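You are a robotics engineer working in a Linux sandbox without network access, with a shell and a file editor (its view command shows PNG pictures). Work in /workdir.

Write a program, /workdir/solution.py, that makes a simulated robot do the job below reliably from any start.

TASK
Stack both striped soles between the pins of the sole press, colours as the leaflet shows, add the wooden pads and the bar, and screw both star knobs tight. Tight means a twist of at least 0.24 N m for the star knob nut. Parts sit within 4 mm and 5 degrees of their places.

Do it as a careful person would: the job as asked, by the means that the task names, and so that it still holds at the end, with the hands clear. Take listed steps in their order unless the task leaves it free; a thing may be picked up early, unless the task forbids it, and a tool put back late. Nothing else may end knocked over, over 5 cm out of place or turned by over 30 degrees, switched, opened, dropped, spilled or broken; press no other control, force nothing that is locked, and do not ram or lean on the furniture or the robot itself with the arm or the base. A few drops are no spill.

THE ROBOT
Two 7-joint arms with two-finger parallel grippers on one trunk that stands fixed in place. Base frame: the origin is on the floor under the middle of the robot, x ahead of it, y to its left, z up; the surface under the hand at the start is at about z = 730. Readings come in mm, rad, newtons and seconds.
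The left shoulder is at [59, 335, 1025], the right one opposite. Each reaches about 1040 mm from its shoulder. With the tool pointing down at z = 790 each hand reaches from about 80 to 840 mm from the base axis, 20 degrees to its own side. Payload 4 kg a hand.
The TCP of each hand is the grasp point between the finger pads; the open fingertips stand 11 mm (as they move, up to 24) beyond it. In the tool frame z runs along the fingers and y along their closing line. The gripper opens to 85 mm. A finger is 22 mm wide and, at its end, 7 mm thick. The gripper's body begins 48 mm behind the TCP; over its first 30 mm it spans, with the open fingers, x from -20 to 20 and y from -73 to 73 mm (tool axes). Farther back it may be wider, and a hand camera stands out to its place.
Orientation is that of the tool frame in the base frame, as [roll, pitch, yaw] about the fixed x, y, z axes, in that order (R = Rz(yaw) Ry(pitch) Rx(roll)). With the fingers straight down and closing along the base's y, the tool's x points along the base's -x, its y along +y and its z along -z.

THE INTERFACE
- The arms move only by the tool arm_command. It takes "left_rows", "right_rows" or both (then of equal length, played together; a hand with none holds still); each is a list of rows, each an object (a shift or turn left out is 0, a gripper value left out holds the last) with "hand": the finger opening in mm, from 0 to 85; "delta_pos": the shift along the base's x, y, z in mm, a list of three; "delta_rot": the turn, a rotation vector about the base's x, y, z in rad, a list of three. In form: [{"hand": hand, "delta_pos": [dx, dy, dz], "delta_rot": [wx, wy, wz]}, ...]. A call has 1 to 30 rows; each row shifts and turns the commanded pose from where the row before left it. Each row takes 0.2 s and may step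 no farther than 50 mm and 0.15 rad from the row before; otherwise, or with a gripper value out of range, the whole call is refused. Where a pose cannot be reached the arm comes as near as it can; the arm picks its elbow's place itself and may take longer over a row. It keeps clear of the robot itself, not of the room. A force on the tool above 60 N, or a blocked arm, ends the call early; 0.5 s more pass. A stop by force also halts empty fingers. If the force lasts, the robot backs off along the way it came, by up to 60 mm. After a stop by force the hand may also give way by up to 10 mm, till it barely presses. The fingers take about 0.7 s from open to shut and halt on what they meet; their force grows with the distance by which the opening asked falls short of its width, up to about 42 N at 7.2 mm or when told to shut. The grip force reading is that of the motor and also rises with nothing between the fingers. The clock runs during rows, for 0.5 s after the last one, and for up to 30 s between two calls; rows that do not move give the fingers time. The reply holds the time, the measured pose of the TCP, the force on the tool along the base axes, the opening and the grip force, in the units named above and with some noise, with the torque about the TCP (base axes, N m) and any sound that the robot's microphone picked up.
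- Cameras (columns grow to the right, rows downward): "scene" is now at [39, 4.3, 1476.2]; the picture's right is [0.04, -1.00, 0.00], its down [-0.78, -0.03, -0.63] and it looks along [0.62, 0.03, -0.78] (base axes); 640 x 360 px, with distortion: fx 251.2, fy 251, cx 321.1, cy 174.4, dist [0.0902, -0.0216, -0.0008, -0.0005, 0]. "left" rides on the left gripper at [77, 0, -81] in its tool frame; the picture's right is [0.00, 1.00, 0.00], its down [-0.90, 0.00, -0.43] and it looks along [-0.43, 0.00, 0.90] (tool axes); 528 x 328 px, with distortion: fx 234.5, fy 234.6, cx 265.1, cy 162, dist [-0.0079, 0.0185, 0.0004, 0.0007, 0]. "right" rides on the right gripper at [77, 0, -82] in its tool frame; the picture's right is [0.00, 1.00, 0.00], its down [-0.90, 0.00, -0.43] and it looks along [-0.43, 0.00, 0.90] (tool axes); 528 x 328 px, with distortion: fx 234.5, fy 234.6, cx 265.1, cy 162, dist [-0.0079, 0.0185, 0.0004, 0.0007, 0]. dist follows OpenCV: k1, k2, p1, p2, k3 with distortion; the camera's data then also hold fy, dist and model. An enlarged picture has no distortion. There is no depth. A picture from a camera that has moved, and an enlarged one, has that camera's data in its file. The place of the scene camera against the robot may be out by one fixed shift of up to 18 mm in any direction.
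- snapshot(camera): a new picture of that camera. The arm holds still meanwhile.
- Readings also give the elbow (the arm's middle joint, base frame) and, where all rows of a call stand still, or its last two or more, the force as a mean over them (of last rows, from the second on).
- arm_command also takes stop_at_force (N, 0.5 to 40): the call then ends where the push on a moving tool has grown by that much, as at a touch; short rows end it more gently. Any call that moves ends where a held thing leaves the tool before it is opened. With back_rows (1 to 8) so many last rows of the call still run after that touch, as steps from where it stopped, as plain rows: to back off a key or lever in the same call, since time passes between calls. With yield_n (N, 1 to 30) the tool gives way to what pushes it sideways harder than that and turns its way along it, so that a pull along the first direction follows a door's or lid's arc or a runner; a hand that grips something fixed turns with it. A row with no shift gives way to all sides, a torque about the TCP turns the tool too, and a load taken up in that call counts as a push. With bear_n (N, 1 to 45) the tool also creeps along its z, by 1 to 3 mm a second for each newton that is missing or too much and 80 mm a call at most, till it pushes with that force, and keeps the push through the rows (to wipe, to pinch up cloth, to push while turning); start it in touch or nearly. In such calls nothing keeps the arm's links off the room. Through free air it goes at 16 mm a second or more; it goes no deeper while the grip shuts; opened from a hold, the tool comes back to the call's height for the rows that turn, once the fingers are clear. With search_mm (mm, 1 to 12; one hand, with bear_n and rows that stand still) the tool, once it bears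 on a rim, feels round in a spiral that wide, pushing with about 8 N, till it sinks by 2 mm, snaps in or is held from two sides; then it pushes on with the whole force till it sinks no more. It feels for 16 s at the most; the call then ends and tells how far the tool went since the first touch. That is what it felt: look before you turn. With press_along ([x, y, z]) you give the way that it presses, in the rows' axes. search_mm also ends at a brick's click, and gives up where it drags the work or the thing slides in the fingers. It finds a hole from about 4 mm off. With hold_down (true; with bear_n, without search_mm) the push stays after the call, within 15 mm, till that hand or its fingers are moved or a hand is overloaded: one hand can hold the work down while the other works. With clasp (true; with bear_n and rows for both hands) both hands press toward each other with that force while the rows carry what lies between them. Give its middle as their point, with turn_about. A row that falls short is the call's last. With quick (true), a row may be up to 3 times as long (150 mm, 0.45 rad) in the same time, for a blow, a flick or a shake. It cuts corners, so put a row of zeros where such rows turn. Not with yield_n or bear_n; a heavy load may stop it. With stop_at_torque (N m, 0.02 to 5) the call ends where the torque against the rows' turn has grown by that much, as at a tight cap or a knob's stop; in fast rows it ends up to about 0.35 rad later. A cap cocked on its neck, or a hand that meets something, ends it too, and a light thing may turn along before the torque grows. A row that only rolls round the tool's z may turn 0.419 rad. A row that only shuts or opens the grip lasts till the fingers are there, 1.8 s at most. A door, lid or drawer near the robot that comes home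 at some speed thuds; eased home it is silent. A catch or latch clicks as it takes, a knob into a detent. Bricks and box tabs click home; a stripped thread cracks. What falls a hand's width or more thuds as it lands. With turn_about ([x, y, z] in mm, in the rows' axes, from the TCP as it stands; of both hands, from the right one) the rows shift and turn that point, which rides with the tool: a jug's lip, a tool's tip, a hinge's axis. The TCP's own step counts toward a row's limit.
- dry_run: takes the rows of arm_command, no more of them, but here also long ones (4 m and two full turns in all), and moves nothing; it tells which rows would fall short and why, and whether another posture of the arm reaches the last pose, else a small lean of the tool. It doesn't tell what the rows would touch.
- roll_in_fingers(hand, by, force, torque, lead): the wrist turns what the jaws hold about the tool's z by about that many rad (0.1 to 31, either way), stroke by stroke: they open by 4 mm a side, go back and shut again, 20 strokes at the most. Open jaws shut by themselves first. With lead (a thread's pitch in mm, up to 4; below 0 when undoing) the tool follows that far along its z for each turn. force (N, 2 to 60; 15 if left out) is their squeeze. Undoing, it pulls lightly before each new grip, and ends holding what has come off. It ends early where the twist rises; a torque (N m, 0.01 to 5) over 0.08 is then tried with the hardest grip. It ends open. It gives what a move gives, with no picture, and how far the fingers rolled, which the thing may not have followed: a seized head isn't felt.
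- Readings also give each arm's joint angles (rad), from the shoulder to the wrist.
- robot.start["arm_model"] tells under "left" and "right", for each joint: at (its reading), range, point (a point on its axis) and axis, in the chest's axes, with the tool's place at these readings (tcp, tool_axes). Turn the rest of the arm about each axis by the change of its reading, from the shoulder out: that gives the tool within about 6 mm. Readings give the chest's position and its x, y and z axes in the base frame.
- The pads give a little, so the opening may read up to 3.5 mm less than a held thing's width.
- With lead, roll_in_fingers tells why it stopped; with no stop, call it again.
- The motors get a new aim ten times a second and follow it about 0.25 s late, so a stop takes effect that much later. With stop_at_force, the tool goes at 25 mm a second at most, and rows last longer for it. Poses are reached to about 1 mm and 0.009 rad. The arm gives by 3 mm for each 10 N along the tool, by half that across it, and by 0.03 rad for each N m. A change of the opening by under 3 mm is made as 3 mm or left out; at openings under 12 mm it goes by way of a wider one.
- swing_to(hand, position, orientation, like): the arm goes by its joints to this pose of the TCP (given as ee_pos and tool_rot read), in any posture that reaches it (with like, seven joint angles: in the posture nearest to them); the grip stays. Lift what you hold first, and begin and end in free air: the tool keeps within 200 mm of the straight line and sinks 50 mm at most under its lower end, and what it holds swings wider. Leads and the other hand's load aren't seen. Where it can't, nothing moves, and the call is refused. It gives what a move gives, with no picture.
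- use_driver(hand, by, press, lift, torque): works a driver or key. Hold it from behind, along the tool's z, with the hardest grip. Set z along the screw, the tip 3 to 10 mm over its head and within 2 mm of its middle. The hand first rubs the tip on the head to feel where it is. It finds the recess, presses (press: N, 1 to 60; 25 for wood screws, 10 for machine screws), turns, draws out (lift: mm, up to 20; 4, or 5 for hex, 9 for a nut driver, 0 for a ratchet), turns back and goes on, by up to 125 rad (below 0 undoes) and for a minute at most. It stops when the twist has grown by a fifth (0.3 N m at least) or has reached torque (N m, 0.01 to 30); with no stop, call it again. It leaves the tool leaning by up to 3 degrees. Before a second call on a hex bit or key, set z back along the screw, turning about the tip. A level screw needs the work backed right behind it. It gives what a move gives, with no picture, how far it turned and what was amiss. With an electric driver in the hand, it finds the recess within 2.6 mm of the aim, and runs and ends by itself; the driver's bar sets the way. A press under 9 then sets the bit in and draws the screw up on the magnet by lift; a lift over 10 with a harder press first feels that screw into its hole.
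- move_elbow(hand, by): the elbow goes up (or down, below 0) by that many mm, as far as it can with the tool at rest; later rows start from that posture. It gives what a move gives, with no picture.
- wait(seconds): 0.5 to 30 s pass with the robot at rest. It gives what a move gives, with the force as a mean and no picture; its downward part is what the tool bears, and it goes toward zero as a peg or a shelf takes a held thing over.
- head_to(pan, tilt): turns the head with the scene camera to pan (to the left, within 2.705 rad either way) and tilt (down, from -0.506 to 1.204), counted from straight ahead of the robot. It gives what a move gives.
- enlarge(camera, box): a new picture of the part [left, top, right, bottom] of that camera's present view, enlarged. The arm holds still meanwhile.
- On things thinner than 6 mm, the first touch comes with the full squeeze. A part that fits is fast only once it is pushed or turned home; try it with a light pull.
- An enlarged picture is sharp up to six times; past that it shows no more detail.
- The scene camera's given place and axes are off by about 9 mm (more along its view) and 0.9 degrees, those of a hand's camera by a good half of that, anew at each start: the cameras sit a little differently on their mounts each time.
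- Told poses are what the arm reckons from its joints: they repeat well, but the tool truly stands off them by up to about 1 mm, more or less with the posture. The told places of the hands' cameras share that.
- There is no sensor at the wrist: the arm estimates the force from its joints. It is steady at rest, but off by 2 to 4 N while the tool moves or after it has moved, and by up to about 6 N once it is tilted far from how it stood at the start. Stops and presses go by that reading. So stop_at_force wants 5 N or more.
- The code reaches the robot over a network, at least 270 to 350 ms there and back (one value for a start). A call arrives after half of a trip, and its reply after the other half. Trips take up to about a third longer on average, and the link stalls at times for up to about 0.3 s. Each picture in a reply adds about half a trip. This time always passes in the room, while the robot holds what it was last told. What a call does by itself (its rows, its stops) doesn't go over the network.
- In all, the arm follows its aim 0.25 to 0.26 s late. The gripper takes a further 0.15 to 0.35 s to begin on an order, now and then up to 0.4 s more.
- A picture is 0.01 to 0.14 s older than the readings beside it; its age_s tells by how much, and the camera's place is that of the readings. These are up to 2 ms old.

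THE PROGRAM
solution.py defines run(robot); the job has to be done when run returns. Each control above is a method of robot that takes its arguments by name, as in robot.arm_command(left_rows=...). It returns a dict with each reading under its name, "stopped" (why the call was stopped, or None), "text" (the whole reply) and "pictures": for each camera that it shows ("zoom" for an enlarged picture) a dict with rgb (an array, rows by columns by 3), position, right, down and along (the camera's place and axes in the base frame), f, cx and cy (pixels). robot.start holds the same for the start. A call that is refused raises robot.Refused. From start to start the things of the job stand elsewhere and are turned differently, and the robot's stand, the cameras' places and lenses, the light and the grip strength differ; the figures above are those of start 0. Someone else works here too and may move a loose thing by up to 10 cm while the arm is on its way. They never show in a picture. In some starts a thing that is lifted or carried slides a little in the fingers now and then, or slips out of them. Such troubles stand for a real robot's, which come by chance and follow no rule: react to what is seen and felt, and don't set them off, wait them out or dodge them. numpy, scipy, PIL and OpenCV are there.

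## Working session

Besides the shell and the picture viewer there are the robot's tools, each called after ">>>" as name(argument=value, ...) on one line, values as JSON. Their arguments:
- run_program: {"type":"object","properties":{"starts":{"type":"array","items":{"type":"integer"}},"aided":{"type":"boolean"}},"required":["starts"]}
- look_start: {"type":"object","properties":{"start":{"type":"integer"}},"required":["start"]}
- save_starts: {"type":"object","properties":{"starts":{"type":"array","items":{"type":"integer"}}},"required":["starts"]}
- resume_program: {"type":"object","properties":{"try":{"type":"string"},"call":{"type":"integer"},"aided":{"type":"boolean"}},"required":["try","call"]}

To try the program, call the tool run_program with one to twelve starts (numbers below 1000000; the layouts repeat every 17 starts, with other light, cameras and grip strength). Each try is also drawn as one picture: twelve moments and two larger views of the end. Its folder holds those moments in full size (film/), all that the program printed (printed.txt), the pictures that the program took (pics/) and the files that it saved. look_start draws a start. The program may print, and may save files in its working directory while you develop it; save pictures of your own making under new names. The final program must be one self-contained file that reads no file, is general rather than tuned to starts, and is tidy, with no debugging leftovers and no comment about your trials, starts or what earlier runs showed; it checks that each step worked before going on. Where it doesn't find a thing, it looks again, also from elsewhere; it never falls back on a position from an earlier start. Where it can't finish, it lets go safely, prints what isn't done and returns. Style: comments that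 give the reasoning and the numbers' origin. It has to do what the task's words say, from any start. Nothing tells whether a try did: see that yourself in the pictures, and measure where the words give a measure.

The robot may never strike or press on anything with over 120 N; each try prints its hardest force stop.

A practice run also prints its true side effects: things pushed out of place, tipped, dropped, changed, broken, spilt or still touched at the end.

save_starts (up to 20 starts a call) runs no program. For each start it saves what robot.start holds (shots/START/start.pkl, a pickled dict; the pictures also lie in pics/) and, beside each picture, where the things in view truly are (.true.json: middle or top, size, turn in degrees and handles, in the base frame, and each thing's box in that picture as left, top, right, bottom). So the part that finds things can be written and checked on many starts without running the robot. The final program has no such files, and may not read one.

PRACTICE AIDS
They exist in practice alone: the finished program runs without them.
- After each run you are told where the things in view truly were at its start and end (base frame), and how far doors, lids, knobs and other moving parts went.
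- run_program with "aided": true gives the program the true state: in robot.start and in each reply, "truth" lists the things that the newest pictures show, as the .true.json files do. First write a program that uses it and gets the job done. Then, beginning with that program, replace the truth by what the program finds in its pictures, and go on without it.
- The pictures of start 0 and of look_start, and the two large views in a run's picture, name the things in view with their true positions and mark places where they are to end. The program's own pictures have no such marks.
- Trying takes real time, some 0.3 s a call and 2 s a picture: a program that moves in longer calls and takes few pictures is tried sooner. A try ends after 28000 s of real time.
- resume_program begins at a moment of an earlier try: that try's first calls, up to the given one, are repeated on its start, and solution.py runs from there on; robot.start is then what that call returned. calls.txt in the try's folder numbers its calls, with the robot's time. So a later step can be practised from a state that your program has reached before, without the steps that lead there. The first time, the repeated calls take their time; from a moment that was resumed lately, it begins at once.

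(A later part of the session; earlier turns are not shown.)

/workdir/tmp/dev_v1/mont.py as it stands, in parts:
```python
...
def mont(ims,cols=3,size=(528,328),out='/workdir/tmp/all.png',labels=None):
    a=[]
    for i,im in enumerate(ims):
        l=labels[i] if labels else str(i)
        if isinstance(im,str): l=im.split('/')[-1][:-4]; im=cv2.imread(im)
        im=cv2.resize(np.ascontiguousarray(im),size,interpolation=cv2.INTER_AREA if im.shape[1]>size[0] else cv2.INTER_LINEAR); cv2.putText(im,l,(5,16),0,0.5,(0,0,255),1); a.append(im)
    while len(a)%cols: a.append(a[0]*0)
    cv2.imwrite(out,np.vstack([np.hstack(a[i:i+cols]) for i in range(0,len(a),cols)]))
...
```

```bash
cd /workdir; cat dev/c_arm.py; cat dev/off.py dev/mont.py
```

```text
# ------------------------------------------------------------------------------------- arms

class Setback(Exception):
    """A step did not work; it can be begun anew after another look."""


class Failure(Exception):
    """The job cannot be finished."""


DOWN = turn(x=np.pi)  # fingers down, the camera on the side of +x
SHOULDER = np.array([59.0, 335.0, 1025.0])  # the left one, from the task
WRIST_BEHIND_TCP = 309.5  # from the arm model, as is the stretched arm's 735 mm to the wrist
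WRIST_REACH = 724.0  # leaves the elbow a little bent
WRIST_TURN = 2.8  # the last joint ends at 3.05
# Elbow up and the last joint near its middle; the left arm's joints count as the right one's mirrored.
PARK_JOINTS = [-0.4, 0.2, -0.1, 1.8, 0.0, 1.1, 0.0]
LEVEL_JOINTS = [-0.4, 1.0, -0.6, 1.7, -1.2, 1.2, 1.7]  # elbow up, the hand level and pointing inward
SWING_Z = TABLE_Z + 290  # clears the studs by a swing's dip of 50 mm and by the length of a sole
# The hand as boxes, measured in the hand camera's pictures. A finger and its links: the half width
# along x, from and to how far outward of the pad's face, from and to how far back from the tip.
FINGER = ((11, 0, 7.5, 0, 38), (8, 7, 14, 18, 40), (12, 0, 34, 38, 50), (12, 0, 46, 50, 90), (20, -5, 15, 47, 80))
PALM = ((-24, -37, -90), (24, 37, -47))
WIDE = 70.0  # an opening that shows the camera all of a knob between the fingers
HAND_CAMERA = ((49, -28, -110), (105, 28, -54))  # round a 42 mm cube that stands askew


def hand_pose(position, lean_x, lean_y, heading):
    return shift(*position) @ turn(lean_x, lean_y) @ turn(z=heading) @ DOWN


def attitude(pose):
    """The counterpart of hand_pose: the hand's lean about the base's x and y, and its heading."""
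    x, y, z = pose[:3, 2]
    lean = np.array([y, -x]) / np.sinc(np.arccos(np.clip(-z, -1, 1)) / np.pi)
    return np.r_[lean, yaw_of(turn(*-lean) @ pose)]


def fingertip(gap):
    """How far the tips stand beyond the TCP: they swing on 57 mm links, from 11 mm open to 24 mm shut."""
    return np.sqrt(57.15 ** 2 - (gap / 2 - 4.9) ** 2) - 32.4


def gripper_boxes(gap):
    """The fingers and the palm in the tool frame, each box as its lowest and its highest corner."""
    tip = fingertip(gap)
    return [np.sort([(-half_width, side * (gap / 2 + inner), tip - front),
                     (half_width, side * (gap / 2 + outer), tip - back)], axis=0)
            for side in (1, -1) for half_width, inner, outer, front, back in FINGER] + [np.array(PALM)]


def hand_boxes(gap):
    return gripper_boxes(gap) + [np.array(HAND_CAMERA)]


def columns(tops):
    """Points, 5 mm apart, all the way from the tops down to the table."""
    points = np.vstack([tops - [0, 0, depth] for depth in np.arange(0, (tops[:, 2] - TABLE_Z).max(initial=1), 5)])
    return points[points[:, 2] > TABLE_Z]


def clearance(boxes, tool, points, asides=(0.0,)):
    """How close the hand's boxes come to the points, for each shift of it along the closing line."""
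    local = apply(inverse(tool), points)
    least = np.full(len(asides), np.inf)
    for low, high in boxes:
        near = local[((low - 10 < local) & (local < high + 10)).all(1)]
        near = near - np.outer(asides, [0, 1, 0])[:, None]
        gaps = np.linalg.norm(near - np.clip(near, low, high), axis=2)
        least = np.minimum(least, gaps.min(1, initial=np.inf))
    return least


def most_room(boxes, tool, points):
    """The room round the hand and its pose, moved off centre if it has less than 4 mm.

    The bar may lie only 10 mm from the plate, and a finger is 7.5 mm thick.
    """
    asides = np.linspace(-5, 5, 21)
    rooms = clearance(boxes, tool, points, asides)
    best = np.argmax(np.minimum(rooms, 4) - 0.01 * abs(asides))
    return rooms[best], tool @ shift(y=asides[best])


class Arm:
    """One arm with its camera, and where the press stands as this arm reckons."""

    def __init__(self, robot, side):
        self.robot, self.side, self.name = robot, side, SIDES[side]
        self.shoulder = SHOULDER * [1, side, 1]
        self.reading = robot.start
        self.pose = self.told_pose()
        picture = robot.start["pictures"][self.name]
        self.cast = colour_cast(picture)
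        self.mount = self.told_mount = inverse(self.pose) @ camera_pose(picture)
        self.press = None
        self.parked = False

    def told_pose(self):
        pose = shift(*self.reading[self.name + "_ee_pos"])
        pose[:3, :3] = Rotation.from_euler("xyz", self.reading[self.name + "_tool_rot"]).as_matrix()
        return pose

    @property
    def gap(self):
        return self.reading[self.name + "_finger_gap"]

    @property
    def joints(self):
        return np.array(self.reading[self.name + "_joint angles"])

    @property
    def twist(self):
        """The torque against a clockwise turn, seen from above."""
        return self.reading[self.name + "_ft_torque"][2]

    @property
    def squeezes(self):
        return self.reading[self.name + "_finger_force"] > 1.5

    def holds(self, thing):
        """Foam may leave the gap that was asked for, as does air; the grip force tells them apart."""
        handle = thing.handle
        return self.squeezes and (handle.shut or handle.width) - 4 < self.gap < handle.width + 4

    def to_wrist(self, pose):
        return apply(pose, [0, 0, -WRIST_BEHIND_TCP]) - self.shoulder

    def bearing(self, pose):
        x, y, _ = self.to_wrist(pose)
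        return np.arctan2(y, x)

    def wrist_turn(self, pose):
        """About the last joint's angle: the hand's heading against that of the arm."""
        return wrapped(attitude(pose)[2] - self.bearing(pose))

    def reaches(self, pose):
        return np.linalg.norm(self.to_wrist(pose)) < WRIST_REACH and abs(self.wrist_turn(pose)) < WRIST_TURN

    def drawn_in(self, pose):
        """The pose, shifted toward the shoulder if it would stretch the arm out."""
        x, y, z = self.to_wrist(pose)
        excess = max(1 - np.sqrt((WRIST_REACH + 4) ** 2 - z ** 2) / np.hypot(x, y), 0)
        return shift(-excess * x, -excess * y) @ pose

    def rows_to(self, goal, step):
        """A straight way with gentle ends, turning the way round that the wrist allows.

        A row may take 50 mm and 0.15 rad; the steps here leave a margin for drawing the way in.
        """
        start = self.pose
        change = attitude(goal) - attitude(start)
        wound = -self.side * self.joints[6]  # tells on which side of half a turn the wrist stands
        wound += wrapped(self.wrist_turn(start) - wound)
        change[2] = self.wrist_turn(goal) - wound + self.bearing(goal) - self.bearing(start)
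        length = max(distance(start, goal) / step, np.linalg.norm(change) / 0.13)
        count = int(length) + 3 if length > 1 else 1
        speeds = np.minimum(np.minimum(np.arange(count), np.arange(count)[::-1]) + 1, 3)
        way = [start] + [self.drawn_in(hand_pose((start + share * (goal - start))[:3, 3],
                                                 *attitude(start) + share * change))
                         for share in np.cumsum(speeds) / speeds.sum()]
        return [{"delta_pos": (after - before)[:3, 3].tolist(),
                 "delta_rot": rotvec(after @ inverse(before)).tolist()} for before, after in zip(way, way[1:])]

    def command(self, rows, **options):
        """Returns why the rows were stopped, or None."""
        self.parked = False
        for first in range(0, len(rows), 30):
            self.reading = self.robot.arm_command(**{self.name + "_rows": rows[first:first + 30]}, **options)
            if self.reading["stopped"]:
                break
        self.pose = self.told_pose()
        return self.reading["stopped"]

    def move(self, goal, step=42.0, opening=None):
        """Through free air, with at most `step` mm in a row."""
        rows = self.rows_to(goal, step)
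        if opening is not None:
            rows[0]["hand"] = opening
        stopped = self.command(rows)
        if stopped or distance(self.pose, goal) > 5:
            raise Setback(f"the {self.name} arm did not arrive ({stopped or 'out of reach'})")
        self.pose = goal

    def feel(self, goal, force=8.0, step=3.0):
        """Slowly, stopping at a touch; returns how many mm were left to go then.

        The force reading is off by up to 4 N on the move, so 8 N is a touch for sure. The stop
        comes 0.25 s late, which at 3 mm a row adds about 12 N.
        """
        if self.command(self.rows_to(goal, step), stop_at_force=force):
            return distance(self.pose, goal)
        self.pose = goal
        return 0.0

    def grip(self, opening):
        self.command([{"hand": opening}])

    def roll(self, depth, squeeze, torque):
        """Screws a knob down by so many mm, or till the twist rises; returns the mm that were made."""
        per_rad = STUD_PITCH / (2 * np.pi)
        self.reading = self.robot.roll_in_fingers(
            hand=self.name, by=min(depth / per_rad, 31), lead=STUD_PITCH, force=squeeze, torque=torque)
        self.pose, self.parked = self.told_pose(), False
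        return self.reading["fingers rolled"] * per_rad

    def wrench(self, angle):
        """One clockwise stroke with the hardest grip; returns the highest twist on its way.

        Slipping jaws bite more and less as the lobes pass, hence four readings. These hold up to
        0.3 N m of the joints' own friction, which is what remains when the fingers open.
        """
        self.grip(0)
        count, twists = int(abs(angle) / 0.4) + 1, []
        for _ in range(4):
            self.command([{"delta_rot": [0.0, 0.0, -angle / 4 / count]}] * count)
            twists.append(self.twist)
        self.grip(WIDE)
        return max(twists) - self.twist

    def rise(self, z):
        if self.pose[2, 3] < z:
            self.command(self.rows_to(self.drawn_in(raised(self.pose, z - self.pose[2, 3])), 20.0))

    def park(self):
        """Beside the work, where the arm hides nothing from the scene camera."""
        if self.parked:
            return
        goal = hand_pose((380, self.side * 500, SWING_Z), 0, 0, self.side * 0.4)
        self.rise(TABLE_Z + 130)
        # Rows do not undo an odd posture; and from a level hand, they may sink the elbow onto the table.
        if abs(self.joints - PARK_JOINTS)[[0, 2, 4]].max() > 1.3 or self.pose[2, 2] > -0.5:
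            self.swing(goal, PARK_JOINTS)
        self.move(goal)
        self.parked = True

    def swing(self, goal, like):
        """By the joints, if there is such a way; the rows that follow take the hand there otherwise."""
        self.rise(SWING_Z)
        with suppress(self.robot.Refused):
            self.reading = self.robot.swing_to(
                hand=self.name, position=goal[:3, 3].tolist(), like=like,
                orientation=Rotation.from_matrix(goal[:3, :3]).as_euler("xyz").tolist())
            self.pose, self.parked = self.told_pose(), False

    def fingers(self):
        """The corners of the boxes that make up the gripper."""
        return [apply(self.pose, corners_of(*box)) for box in gripper_boxes(self.gap)]

    def look(self, points, blockers=()):
        picture = enlarged(self.robot, self.name, self.pose @ self.mount, points)
        # The camera's told place is steadier than the TCP's reading.
        self.pose = camera_pose(picture) @ inverse(self.told_mount)
        return View(picture, self.pose @ self.mount, self.cast, self.fingers() + list(blockers))

    def viewpoint(self, point, away, heading=0.0, sideways=0.0, inward=0.0):
        """A pose with the point in the picture's middle, leaning inward as far as the reach needs."""
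        x, y, _ = point - self.shoulder
        for lean in np.arange(inward, 1.0, 0.05):
            facing = turn(z=np.arctan2(y, x)) @ turn(sideways, -lean, 0) @ turn(z=heading) @ DOWN
            # The fingers stand in the picture's lower half: aim a little below the point.
            pose = shift(*point - apply(facing @ self.mount, [0, -0.12 * away, away])) @ facing
            if self.reaches(pose):
                return pose
        raise Setback(f"the {self.name} arm cannot look at {np.round(point)}")

    def calibrate(self, press):
        """Finds the camera's true mount and the press from views with the hand turned and tilted.

        The mount is off by up to 7 mm. That error turns with the hand, while the press stands
        still; the turns show it sideways, the tilts along the hand. From 235 mm, the whole plate
        is in view at every turn.
        """
        views = ((0, 0, 0), (1.5, 0, 0), (0.5, 0.5, 0), (-0.5, -0.5, 0), (-1.5, 0, 0), (0, 0, 0.6))
        told_mounts, sightings = [], []
        for heading, sideways, inward in views:
            self.move(self.viewpoint(press[:3, 3], 235, heading, sideways, inward), opening=85)
            told = self.told_pose()
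            view = self.look(around(PRESS, press, 35))
            told_mounts.append(difference(self.told_mount, inverse(told) @ self.pose @ self.told_mount))
            found = seek(view, [PRESS], [press], 40, (8, 8, 0.03, 0.05))
            if found.support >= PRESS_SUPPORT:
                press = levelled(found.pose)
                sightings.append((view.pose @ inverse(self.mount) @ self.told_mount, inverse(view.pose) @ found.pose))
        if len(sightings) < len(views) - 1:
            raise Setback(f"the {self.name} camera does not make out the press")
        press[2, 3] = TABLE_Z + PLATE_HEIGHT

        def misfit(steps):
            # Weights: the scatter of one view, the mount's told error, and a level press on the table.
            errors = [difference(stepped(press, steps[6:]), stepped(camera, steps[:6]) @ seen)
                      / [0.3, 0.3, 0.5, 0.004, 0.004, 0.002] for camera, seen in sightings]
            return np.r_[np.ravel(errors), steps / [5, 5, 5, 0.01, 0.01, 0.01, 50, 50, 1, 0.002, 0.002, 1]]

        steps = least_squares(misfit, np.zeros(12), loss="soft_l1", x_scale=([1] * 3 + [0.005] * 3) * 2).x
        self.told_mount = stepped(self.told_mount, np.median(told_mounts, 0))
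        self.mount, self.press = stepped(self.told_mount, steps[:6]), stepped(press, steps[6:])
        self.pose = self.told_pose()


import pickle,json,glob,sys,os
sys.path.insert(0,'/workdir/dev')
exec(''.join(open('/workdir/dev/'+f).read() for f in('a_things.py','b_vision.py','c_arm.py','d_job.py')))
from mont import mont
np.set_printoptions(suppress=True,precision=2,linewidth=220)
def pp(T): return 'None' if T is None else '%s %s' % (T[:3, 3].round(1), np.degrees(rotvec(T)).round(2).tolist())
THINGS={p.name+'^'*k:t for p in parts_in_order() for k,t in enumerate(p.postures)}
def loadv(f):
    d=pickle.load(open(f,'rb')); vs=[]
    for rgb,pose,ff,c,free in d['views']:
        v=View(dict(rgb=rgb.astype(np.float32),f=ff,cx=c[0],cy=c[1]),pose,np.ones(3)); v.free=free.astype(np.float32); vs.append(v)
    d['views']=vs; d['thing']=THINGS[d['name']]; return d
def loadpic(f):
    j=json.load(open(f[:-4]+'.json')); j['rgb']=cv2.imread(f)[:,:,::-1]; return j
def draw(v,thing,pose,s=2,gamma=1):
    im=cv2.resize((255*(v.rgb.clip(0,255)/255)**gamma).astype(np.uint8)[:,:,::-1],None,fx=s,fy=s)
    if pose is not None:
        for u in v.project(apply(pose,thing.edges[:,:3]))*s+(s-1)/2: cv2.circle(im,tuple(np.round(u*16).clip(-1e6,1e6).astype(int).tolist()),16,(0,0,255),-1,cv2.LINE_AA,4)
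    return im
import sys,cv2,numpy as np
def mont(ims,cols=3,size=(528,328),out='/workdir/tmp/all.png',labels=None):
    a=[]
    for i,im in enumerate(ims):
        l=labels[i] if labels else str(i)
        if isinstance(im,str): l=im.split('/')[-1][:-4]; im=cv2.imread(im)
        im=cv2.resize(np.ascontiguousarray(im),size,interpolation=cv2.INTER_AREA if im.shape[1]>size[0] else cv2.INTER_LINEAR); cv2.putText(im,l,(5,16),0,0.5,(0,0,255),1); a.append(im)
    while len(a)%cols: a.append(a[0]*0)
    cv2.imwrite(out,np.vstack([np.hstack(a[i:i+cols]) for i in range(0,len(a),cols)]))
if __name__=='__main__': mont(sys.argv[1:])
```

```bash
cd /workdir; R=runs/042_start139; ls $R; ls $R/pics | grep png | wc -l; grep -n "roll_in" $R/calls.txt | head; wc -l $R/calls.txt; tail -130 $R/calls.txt | cut -c1-150
```

```text
calls.txt
film
film.png
pics
printed.txt
solution.py
156
320:320 706.1 s roll_in_fingers
321:321 768.0 s roll_in_fingers
322:322 790.3 s roll_in_fingers
499 runs/042_start139/calls.txt
370 904.0 s arm_command
371 906.2 s arm_command
372 906.5 s enlarge
373 910.3 s arm_command
374 910.6 s enlarge
375 912.0 s arm_command
376 912.3 s enlarge
377 916.2 s arm_command
378 918.1 s arm_command
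379 920.3 s arm_command
380 921.9 s arm_command
381 925.1 s arm_command
382 925.4 s enlarge
383 927.8 s arm_command
384 928.1 s enlarge
385 931.8 s arm_command
386 937.8 s arm_command
387 939.2 s arm_command
388 939.6 s enlarge
389 942.3 s arm_command
390 944.5 s arm_command
391 945.5 s arm_command
392 948.7 s arm_command
393 949.1 s enlarge
394 950.5 s arm_command
395 950.8 s enlarge
396 954.8 s arm_command
397 956.9 s arm_command
398 959.1 s arm_command
399 960.6 s arm_command
400 963.9 s arm_command
401 964.2 s enlarge
402 966.5 s arm_command
403 966.8 s enlarge
404 970.6 s arm_command
405 976.4 s arm_command
406 977.8 s arm_command
407 978.1 s enlarge
408 981.2 s arm_command
409 984.4 s arm_command
410 987.8 s arm_command
411 989.0 s arm_command
412 991.2 s arm_command
413 992.2 s arm_command
414 994.5 s arm_command
415 994.8 s enlarge
416 996.5 s arm_command
417 996.9 s enlarge
418 1000.7 s arm_command
419 1002.8 s arm_command
420 1005.0 s arm_command
421 1006.6 s arm_command
422 1007.6 s arm_command
423 1007.9 s enlarge
424 1010.5 s arm_command
425 1011.5 s arm_command
426 1014.9 s arm_command
427 1016.3 s arm_command
428 1018.6 s arm_command
429 1019.6 s arm_command
430 1023.8 s arm_command
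431 1024.1 s enlarge
432 1025.4 s arm_command
433 1025.7 s enlarge
434 1029.7 s arm_command
435 1031.6 s arm_command
436 1033.8 s arm_command
437 1035.4 s arm_command
438 1038.6 s arm_command
439 1038.9 s enlarge
440 1041.2 s arm_command
441 1041.6 s enlarge
442 1045.3 s arm_command
443 1049.2 s arm_command
444 1050.6 s arm_command
445 1050.9 s enlarge
446 1054.0 s arm_command
447 1057.2 s arm_command
448 1060.7 s arm_command
449 1062.5 s arm_command
450 1064.7 s arm_command
451 1065.7 s arm_command
452 1067.9 s arm_command
453 1068.2 s enlarge
454 1069.4 s arm_command
455 1069.8 s enlarge
456 1073.6 s arm_command
457 1075.8 s arm_command
458 1078.0 s arm_command
459 1079.8 s arm_command
460 1080.7 s arm_command
461 1081.0 s enlarge
462 1083.4 s arm_command
463 1083.7 s enlarge
464 1086.3 s arm_command
465 1087.4 s arm_command
466 1090.3 s arm_command
467 1091.7 s arm_command
468 1094.0 s arm_command
469 1096.8 s arm_command
470 1097.0 s enlarge
471 1102.2 s arm_command
472 1102.6 s enlarge
473 1103.2 s enlarge
474 1103.9 s enlarge
475 1107.7 s arm_command
476 1108.0 s enlarge
477 1112.3 s arm_command
478 1112.6 s enlarge
479 1118.6 s arm_command
480 1121.8 s arm_command
481 1122.1 s enlarge
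482 1126.5 s arm_command
483 1126.8 s enlarge
484 1132.5 s arm_command
485 1135.1 s arm_command
486 1135.4 s enlarge
487 1139.7 s arm_command
488 1140.0 s enlarge
489 1145.1 s arm_command
490 1147.7 s arm_command
491 1148.1 s enlarge
492 1152.3 s arm_command
493 1152.6 s enlarge
494 1156.5 s arm_command
495 1158.6 s arm_command
496 1158.9 s enlarge
497 1163.3 s arm_command
498 1163.6 s enlarge
499 1167.2 s arm_command
```

View /workdir/runs/042_start139/film.png

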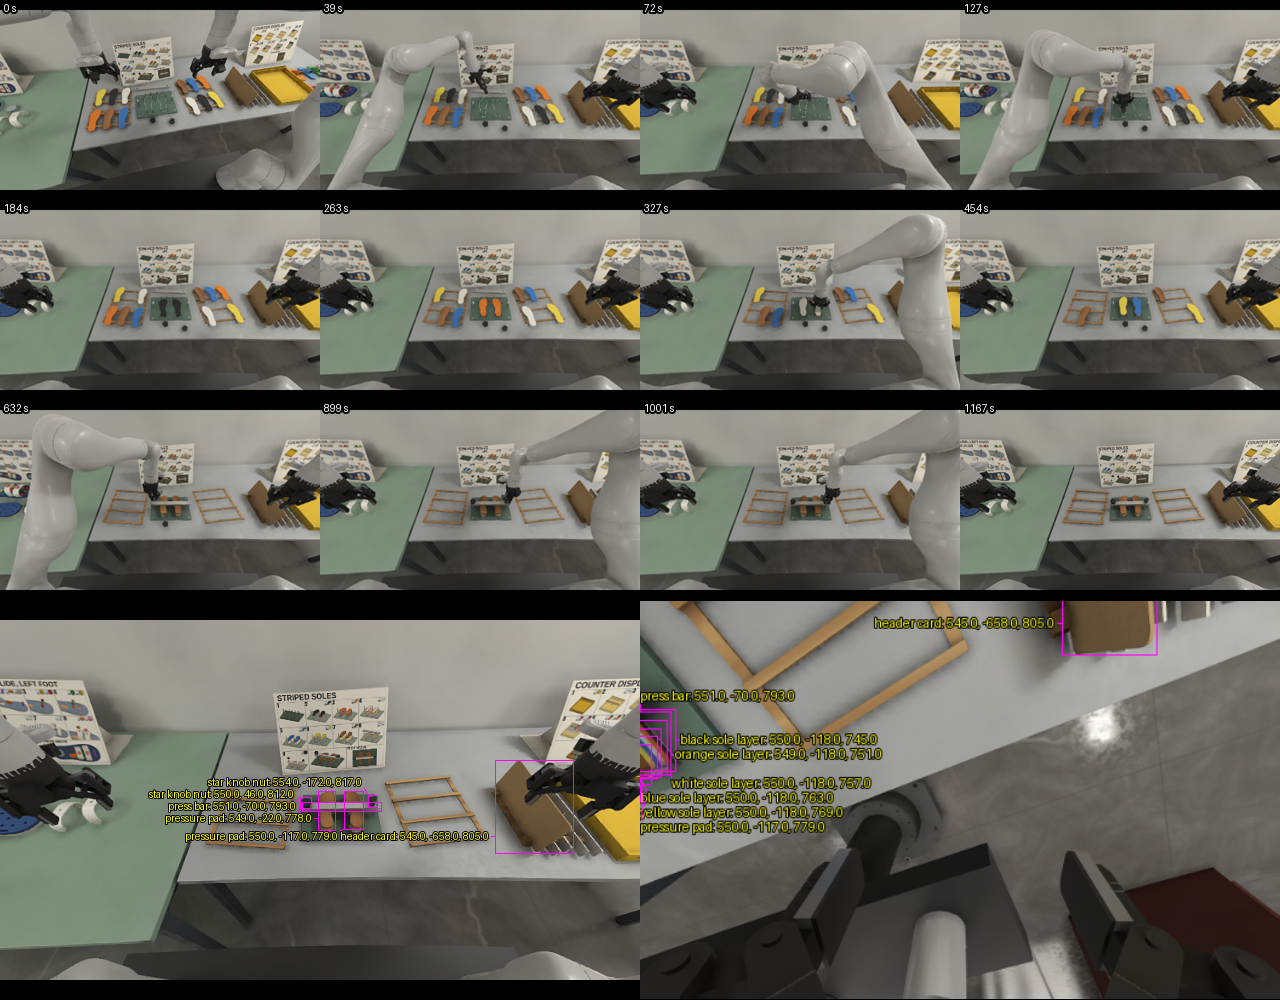

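```bash
cd /workdir; R=runs/042_start139; sed -n 322,370p $R/calls.txt | tr '\n' ';'; echo; ls $R/pics/*.png | tail -50 | xargs -n1 basename | tr '\n' ' '; cat > dev/calls.py <<'E'
import glob,sys
def zooms(R):
    calls=[l.split() for l in open(R+'/calls.txt')]
    e=[int(c[0]) for c in calls if c[-1]=='enlarge']
    z=sorted(glob.glob(R+'/pics/*_zoom.png'))
    return dict(zip(e,z))
if __name__=='__main__':
    sys.path.insert(0,'/workdir/dev'); from mont import mont
    R=sys.argv[1]; a,b=int(sys.argv[2]),int(sys.argv[3]); Z=zooms(R)
    ks=[k for k in Z if a<=k<=b]
    import cv2
    mont([cv2.imread(Z[k]) for k in ks],cols=4,size=(400,248),labels=['call %d'%k for k in ks])
E
python dev/calls.py $R 323 425
```

```text
322 790.3 s roll_in_fingers;323 792.1 s arm_command;324 794.3 s arm_command;325 794.6 s enlarge;326 796.6 s arm_command;327 803.4 s arm_command;328 804.8 s arm_command;329 808.5 s arm_command;330 808.8 s enlarge;331 811.0 s arm_command;332 811.2 s enlarge;333 813.5 s arm_command;334 815.5 s arm_command;335 815.8 s enlarge;336 819.9 s arm_command;337 823.5 s arm_command;338 823.8 s enlarge;339 825.9 s arm_command;340 826.2 s enlarge;341 828.3 s arm_command;342 828.6 s enlarge;343 832.6 s arm_command;344 834.5 s arm_command;345 836.7 s arm_command;346 838.9 s arm_command;347 839.3 s enlarge;348 843.4 s arm_command;349 852.9 s swing_to;350 853.8 s arm_command;351 858.5 s swing_to;352 860.0 s arm_command;353 861.8 s arm_command;354 866.2 s arm_command;355 868.3 s arm_command;356 870.1 s arm_command;357 872.7 s arm_command;358 879.6 s swing_to;359 880.6 s arm_command;360 881.6 s arm_command;361 887.0 s swing_to;362 887.9 s arm_command;363 892.4 s arm_command;364 892.7 s enlarge;365 895.2 s arm_command;366 896.2 s arm_command;367 899.2 s arm_command;368 900.6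 s arm_command;369 902.9 s arm_command;370 904.0 s arm_command;
349_zoom.png 356_zoom.png 358_zoom.png 362_zoom.png 370_zoom.png 376_zoom.png 378_zoom.png 381_zoom.png 384_zoom.png 386_zoom.png 388_zoom.png 393_zoom.png 411_zoom.png 420_zoom.png 422_zoom.png 424_zoom.png 430_zoom.png 432_zoom.png 436_zoom.png 442_zoom.png 444_zoom.png 450_zoom.png 452_zoom.png 456_zoom.png 464_zoom.png 466_zoom.png 473_zoom.png 481_zoom.png 483_zoom.png 489_zoom.png 491_zoom.png 495_zoom.png 504_zoom.png 506_zoom.png 512_zoom.png 514_zoom.png 521_zoom.png 523_zoom.png 524_zoom.png 525_zoom.png 527_zoom.png 530_zoom.png 533_zoom.png 535_zoom.png 538_zoom.png 540_zoom.png 543_zoom.png 545_zoom.png 548_zoom.png 550_zoom.png 
```

View /workdir/tmp/all.png

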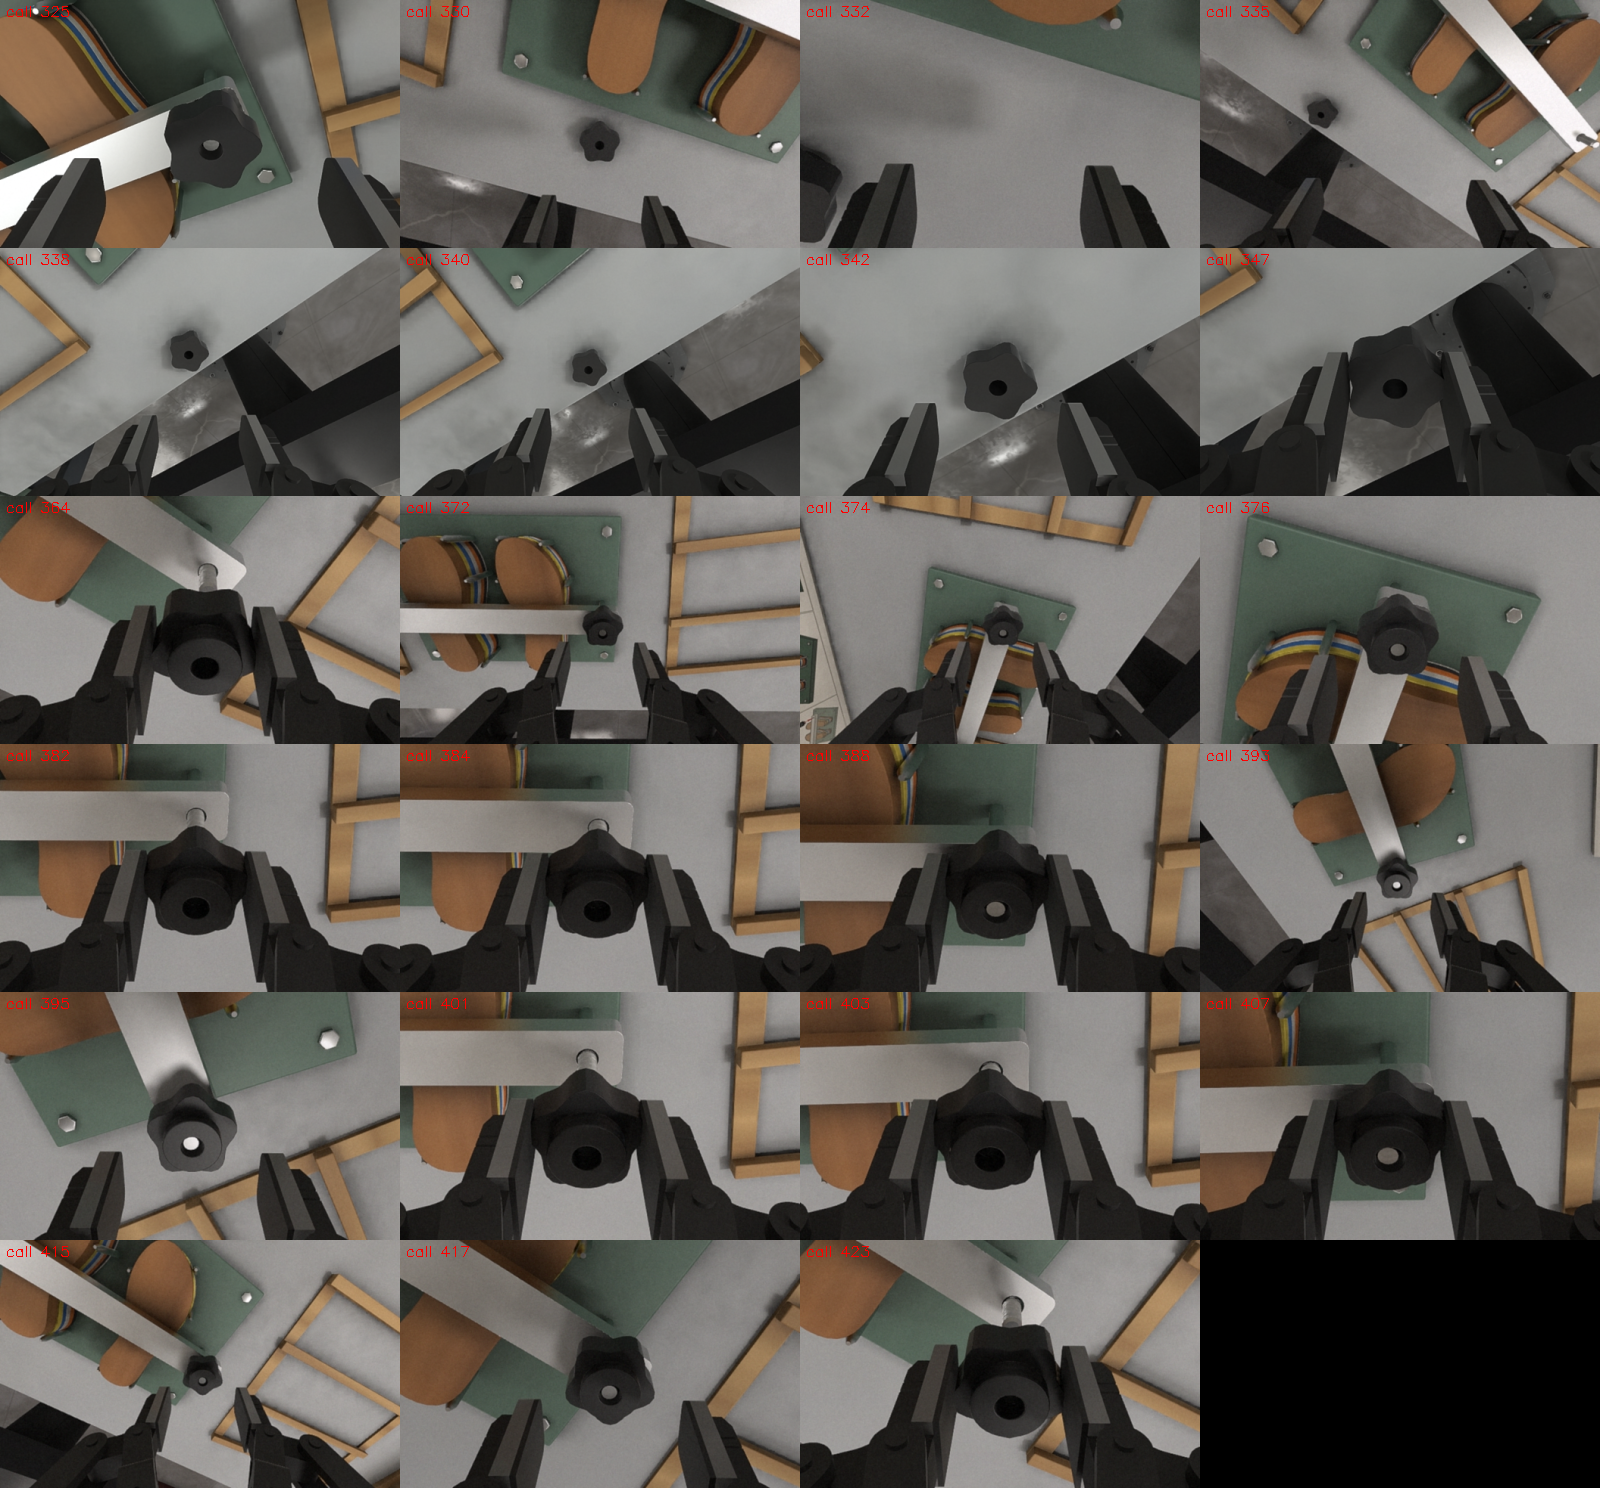

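```bash
cd /workdir; R=runs/042_start135; cat $R/printed.txt; head -75 $R/calls.txt | tr '\n' ';'; python dev/calls.py $R 1 60; cat dev/e_debug.py | head -90
```

```text
The press: the left camera does not make out the press.
The press: the left camera does not make out the press.
The press: the left camera does not make out the press.
The left knob holds a twist of 0.49 N m.
The right knob holds a twist of 0.57 N m.
The left knob holds a twist of 0.66 N m.
The job is done.
1 6.8 s arm_command;2 13.6 s arm_command;3 15.0 s head_to;4 15.3 s snapshot;5 15.8 s enlarge;6 18.6 s enlarge;7 22.8 s arm_command;8 23.1 s enlarge;9 27.9 s arm_command;10 28.3 s enlarge;11 32.3 s arm_command;12 32.6 s enlarge;13 37.1 s arm_command;14 37.4 s enlarge;15 41.5 s arm_command;16 41.8 s enlarge;17 46.7 s arm_command;18 47.0 s enlarge;19 49.2 s arm_command;20 53.1 s arm_command;21 54.4 s head_to;22 54.8 s snapshot;23 55.2 s enlarge;24 58.0 s enlarge;25 62.3 s arm_command;26 62.6 s enlarge;27 67.4 s arm_command;28 67.7 s enlarge;29 71.8 s arm_command;30 72.1 s enlarge;31 76.6 s arm_command;32 76.8 s enlarge;33 81.0 s arm_command;34 81.3 s enlarge;35 86.2 s arm_command;36 86.5 s enlarge;37 88.7 s arm_command;38 92.6 s arm_command;39 93.9 s head_to;40 94.2 s snapshot;41 94.7 s enlarge;42 97.5 s enlarge;43 101.7 s arm_command;44 102.1 s enlarge;45 106.8 s arm_command;46 107.1 s enlarge;47 111.2 s arm_command;48 111.6 s enlarge;49 116.4 s arm_command;50 116.7 s enlarge;51 120.9 s arm_command;52 121.2 s enlarge;53 126.2 s arm_command;54 126.5 s enlarge;55 128.4 s arm_command;56 132.2 s arm_command;57 133.6 s head_to;58 133.9 s snapshot;59 134.3 s enlarge;60 136.9 s enlarge;61 141.3 s arm_command;62 141.6 s enlarge;63 146.1 s arm_command;64 146.4 s enlarge;65 150.4 s arm_command;66 150.7 s enlarge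;67 155.2 s arm_command;68 155.4 s enlarge;69 159.5 s arm_command;70 159.8 s enlarge;71 164.7 s arm_command;72 165.1 s enlarge;73 167.3 s arm_command;74 171.2 s arm_command;75 175.3 s arm_command;

# ================= DEBUG =================
import pickle, time, traceback
np.set_printoptions(suppress=True, precision=1, linewidth=220)
DBG = dict(fits=[], n=0, truth=None, t=0, calls=0, overlay=0)
def pp(T): return 'None' if T is None else '%s %s' % (T[:3, 3], np.degrees(rotvec(T)).round(2).tolist())
class Spy:
    def __init__(s, robot): s._r = robot; s.start = robot.start; s.Refused = robot.Refused
    def __getattr__(s, name):
        f = getattr(s._r, name)
        def g(**kw):
            try: r = f(**kw); DBG['calls'] += 1
            except s.Refused as e: print('   REFUSED', DBG['calls'], name, kw['hand'], np.round(kw['position']), np.round(kw['orientation'], 2).tolist()); raise
            if 't' in r: DBG['t'] = r['t']
            if name == 'swing_to': print('   SWING', DBG['calls'], kw['hand'], np.round(kw['position']), np.round(r[kw['hand'] + '_joint angles'], 2).tolist(), r[kw['hand'] + '_elbow'], r[kw['hand'] + '_finger_gap'])
            for n in ('left', 'right'):
                if n + '_rows' in kw and r[n + '_elbow'][2] < 1020: print('   ELBOW', DBG['calls'], n, r[n + '_elbow'], np.round(r[n + '_joint angles'], 2).tolist())
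            if r.get('truth') is not None and r.get('pictures'): DBG['truth'] = r['truth']
            if r.get('stopped'): print('   STOP call', DBG['calls'], name, r['stopped'])
            if name == 'roll_in_fingers': print('   ROLL', kw, {k: v for k, v in r.items() if not k.startswith(('left', 'right', 'chest', 'text', 'truth', 'pictures', 'head', 'stops'))}, r[kw['hand'] + '_ee_pos'], r[kw['hand'] + '_joint angles'][6])
            extra = {k: v for k, v in r.items() if not k.startswith(('left', 'right', 'chest', 'text', 'truth', 'pictures', 'head', 'stops', 'stopped', 'fingers', 'strokes')) and k != 't' and 'times' not in k and 'hardest' not in k}
            if extra and 'taken' not in extra: print('   EXTRA call', DBG['calls'], extra)
            return r
        return g
_fit = fit
def fit(views, thing, guess, spread, reach=6.0, **k):
    f = _fit(views, thing, guess, spread, reach, **k); DBG['fits'].append((views, thing, f)); return f
def overlay(views, thing, pose, tag):
    for k, v in enumerate(views):
        im = cv2.resize(v.rgb.clip(0, 255).astype(np.uint8)[:, :, ::-1], None, fx=2, fy=2)
        im[cv2.resize(v.free, None, fx=2, fy=2) < .5] //= 2
        if pose is not None:
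            for u in (v.project(apply(pose, thing.edges[:, :3])) * 2 + .5): cv2.circle(im, tuple(np.round(u * 16).astype(int).clip(-1e6, 1e6).astype(int).tolist()), 16, (0, 0, 255), -1, cv2.LINE_AA, 4)
        cv2.imwrite('o%03d_%s%s.jpg' % (DBG['calls'], tag, 'abc'[k] if k else ''), im)
def true_near(thing, pose):
    key = {'bar': 'bar', 'knob': 'knob', 'pad': 'pad'}.get(thing.name.split()[-1]) or thing.name.split()[0]
    c = [t for t in DBG['truth'] or [] if key in t['name']]
    if not c or pose is None: return ''
    mid = apply(pose, [0, 0, -thing.height / 2]); t = min(c, key=lambda t: np.linalg.norm(mid - t['centre']))
    return 'err %s true yaw %s tilt %s' % (mid - t['centre'], t.get('yaw'), t.get('tilt'))
def wrap(cls, name, after):
    f = getattr(cls, name)
    def g(self, *a, **k):
        DBG['fits'] = []; t = time.process_time()
        try: r = f(self, *a, **k)
        except Setback: after(self, a, None, time.process_time() - t, True); raise
        after(self, a, r, time.process_time() - t, False); return r
    setattr(cls, name, g)
def after_look(tag):
    def a(self, args, r, cpu, failed):
        if not DBG['fits']: return
        arm, part = (self.load.arm, self.load.part) if tag == 'hand' else (args[0].arm, args[0]) if tag == 'knob' else args[:2]
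        if tag == 'hand': views, thing, f = DBG['fits'][-1]; f = r[0]
        elif failed or tag == 'knob': views, thing, f = max(DBG['fits'], key=lambda x: x[2].support)
        else: views, thing, f = next(x for x in DBG['fits'][::-1] if x[2].pose is part.pose)
        if tag == 'look' and not failed and DBG['fits'][-1][2] is f and len(DBG['fits']) > 2: print('      free', pp(DBG['fits'][-2][2].pose), '%.2f' % DBG['fits'][-2][2].support)
        print('  [%d t%.0f] %s %s%s sup %.2f n%d' % (DBG['calls'], DBG['t'], tag, part.name + '^' * thing.overturned, ' FAILED' * failed, f.support, len(DBG['fits'])), pp(f.pose), true_near(thing, f.pose),
              ('| hold %s gap %.1f f %.1f' % (pp(r[1] @ DOWN), arm.gap, arm.reading[arm.name + '_finger_force']) if tag == 'hand' and r is not None else ''), '| seat', difference(arm.press @ part.seat, f.pose)[:3])
        overlay(views, thing, f.pose, tag)
        if failed or f.support < 0.8:
            pickle.dump(dict(views=[(v.rgb.astype(np.float16), v.pose, v.f, v.centre, v.free > .5) for v in views], name=part.name + '^' * thing.overturned, fits=[x[2].pose for x in DBG['fits']], tool=arm.pose, gap=arm.gap, seat=arm.press @ part.seat), open('v%03d.pkl' % DBG['calls'], 'wb'))
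    return a
wrap(Job, 'look_at', after_look('look')); wrap(Job, 'look_in_hand', after_look('hand'))
def after_cal(self, a, r, cpu, failed):
    print('CAL', self.name, 'mount err', difference(self.told_mount, self.mount) * [1, 1, 1, 1e3, 1e3, 1e3], 'press', pp(self.press), 'cpu %.1f' % cpu, self.reading[self.name + '_joint angles'])
    by = {}
    for v, th, f in DBG['fits']: by.setdefault(id(v[0]), []).append((v, f))
    for l in by.values():
        v, f = max(l, key=lambda x: x[1].support)
        print('    sup', [round(float(x[1].support), 2) for x in l], '' if failed else difference(self.press, v[0].pose @ inverse(self.told_mount) @ self.mount @ inverse(v[0].pose) @ f.pose) * [1, 1, 1, 1e3, 1e3, 1e3])
wrap(Arm, 'calibrate', after_cal)
def after_survey(self, a, r, cpu, failed):
    print('SURVEY cpu %.1f' % cpu)
    for p in a[0]:
        fs = sorted([round(float(f.support), 2) for v, th, f in DBG['fits'] if th is p.postures[0]], reverse=True)
        print('   ', p.name, pp(p.pose), fs[:6])
wrap(Job, 'survey', after_survey)
def after_overlook(self, a, r, cpu, failed):
    part = a[0]
    if not DBG['fits']: print('OVERLOOK', part.name, a[1], 'nothing'); return
    views, thing, f = max(DBG['fits'], key=lambda x: x[2].support)
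    print('OVERLOOK [%d]' % DBG['calls'], part.name + '^' * thing.overturned, [max([round(float(x[2].support), 2) for x in DBG['fits'] if x[1] is t], default=0) for t in part.postures], a[1], 'sup %.2f n%d' % (f.support, len(DBG['fits'])), pp(f.pose), true_near(thing, f.pose), 'cpu %.1f' % cpu); overlay(views, thing, f.pose, 'over')
wrap(Job, 'overlook', after_overlook)
_see = Job.see_knob
def see_knob(part):
    DBG['fits'] = []
    try: return _see(part)
    finally:
        if DBG['fits']:
```

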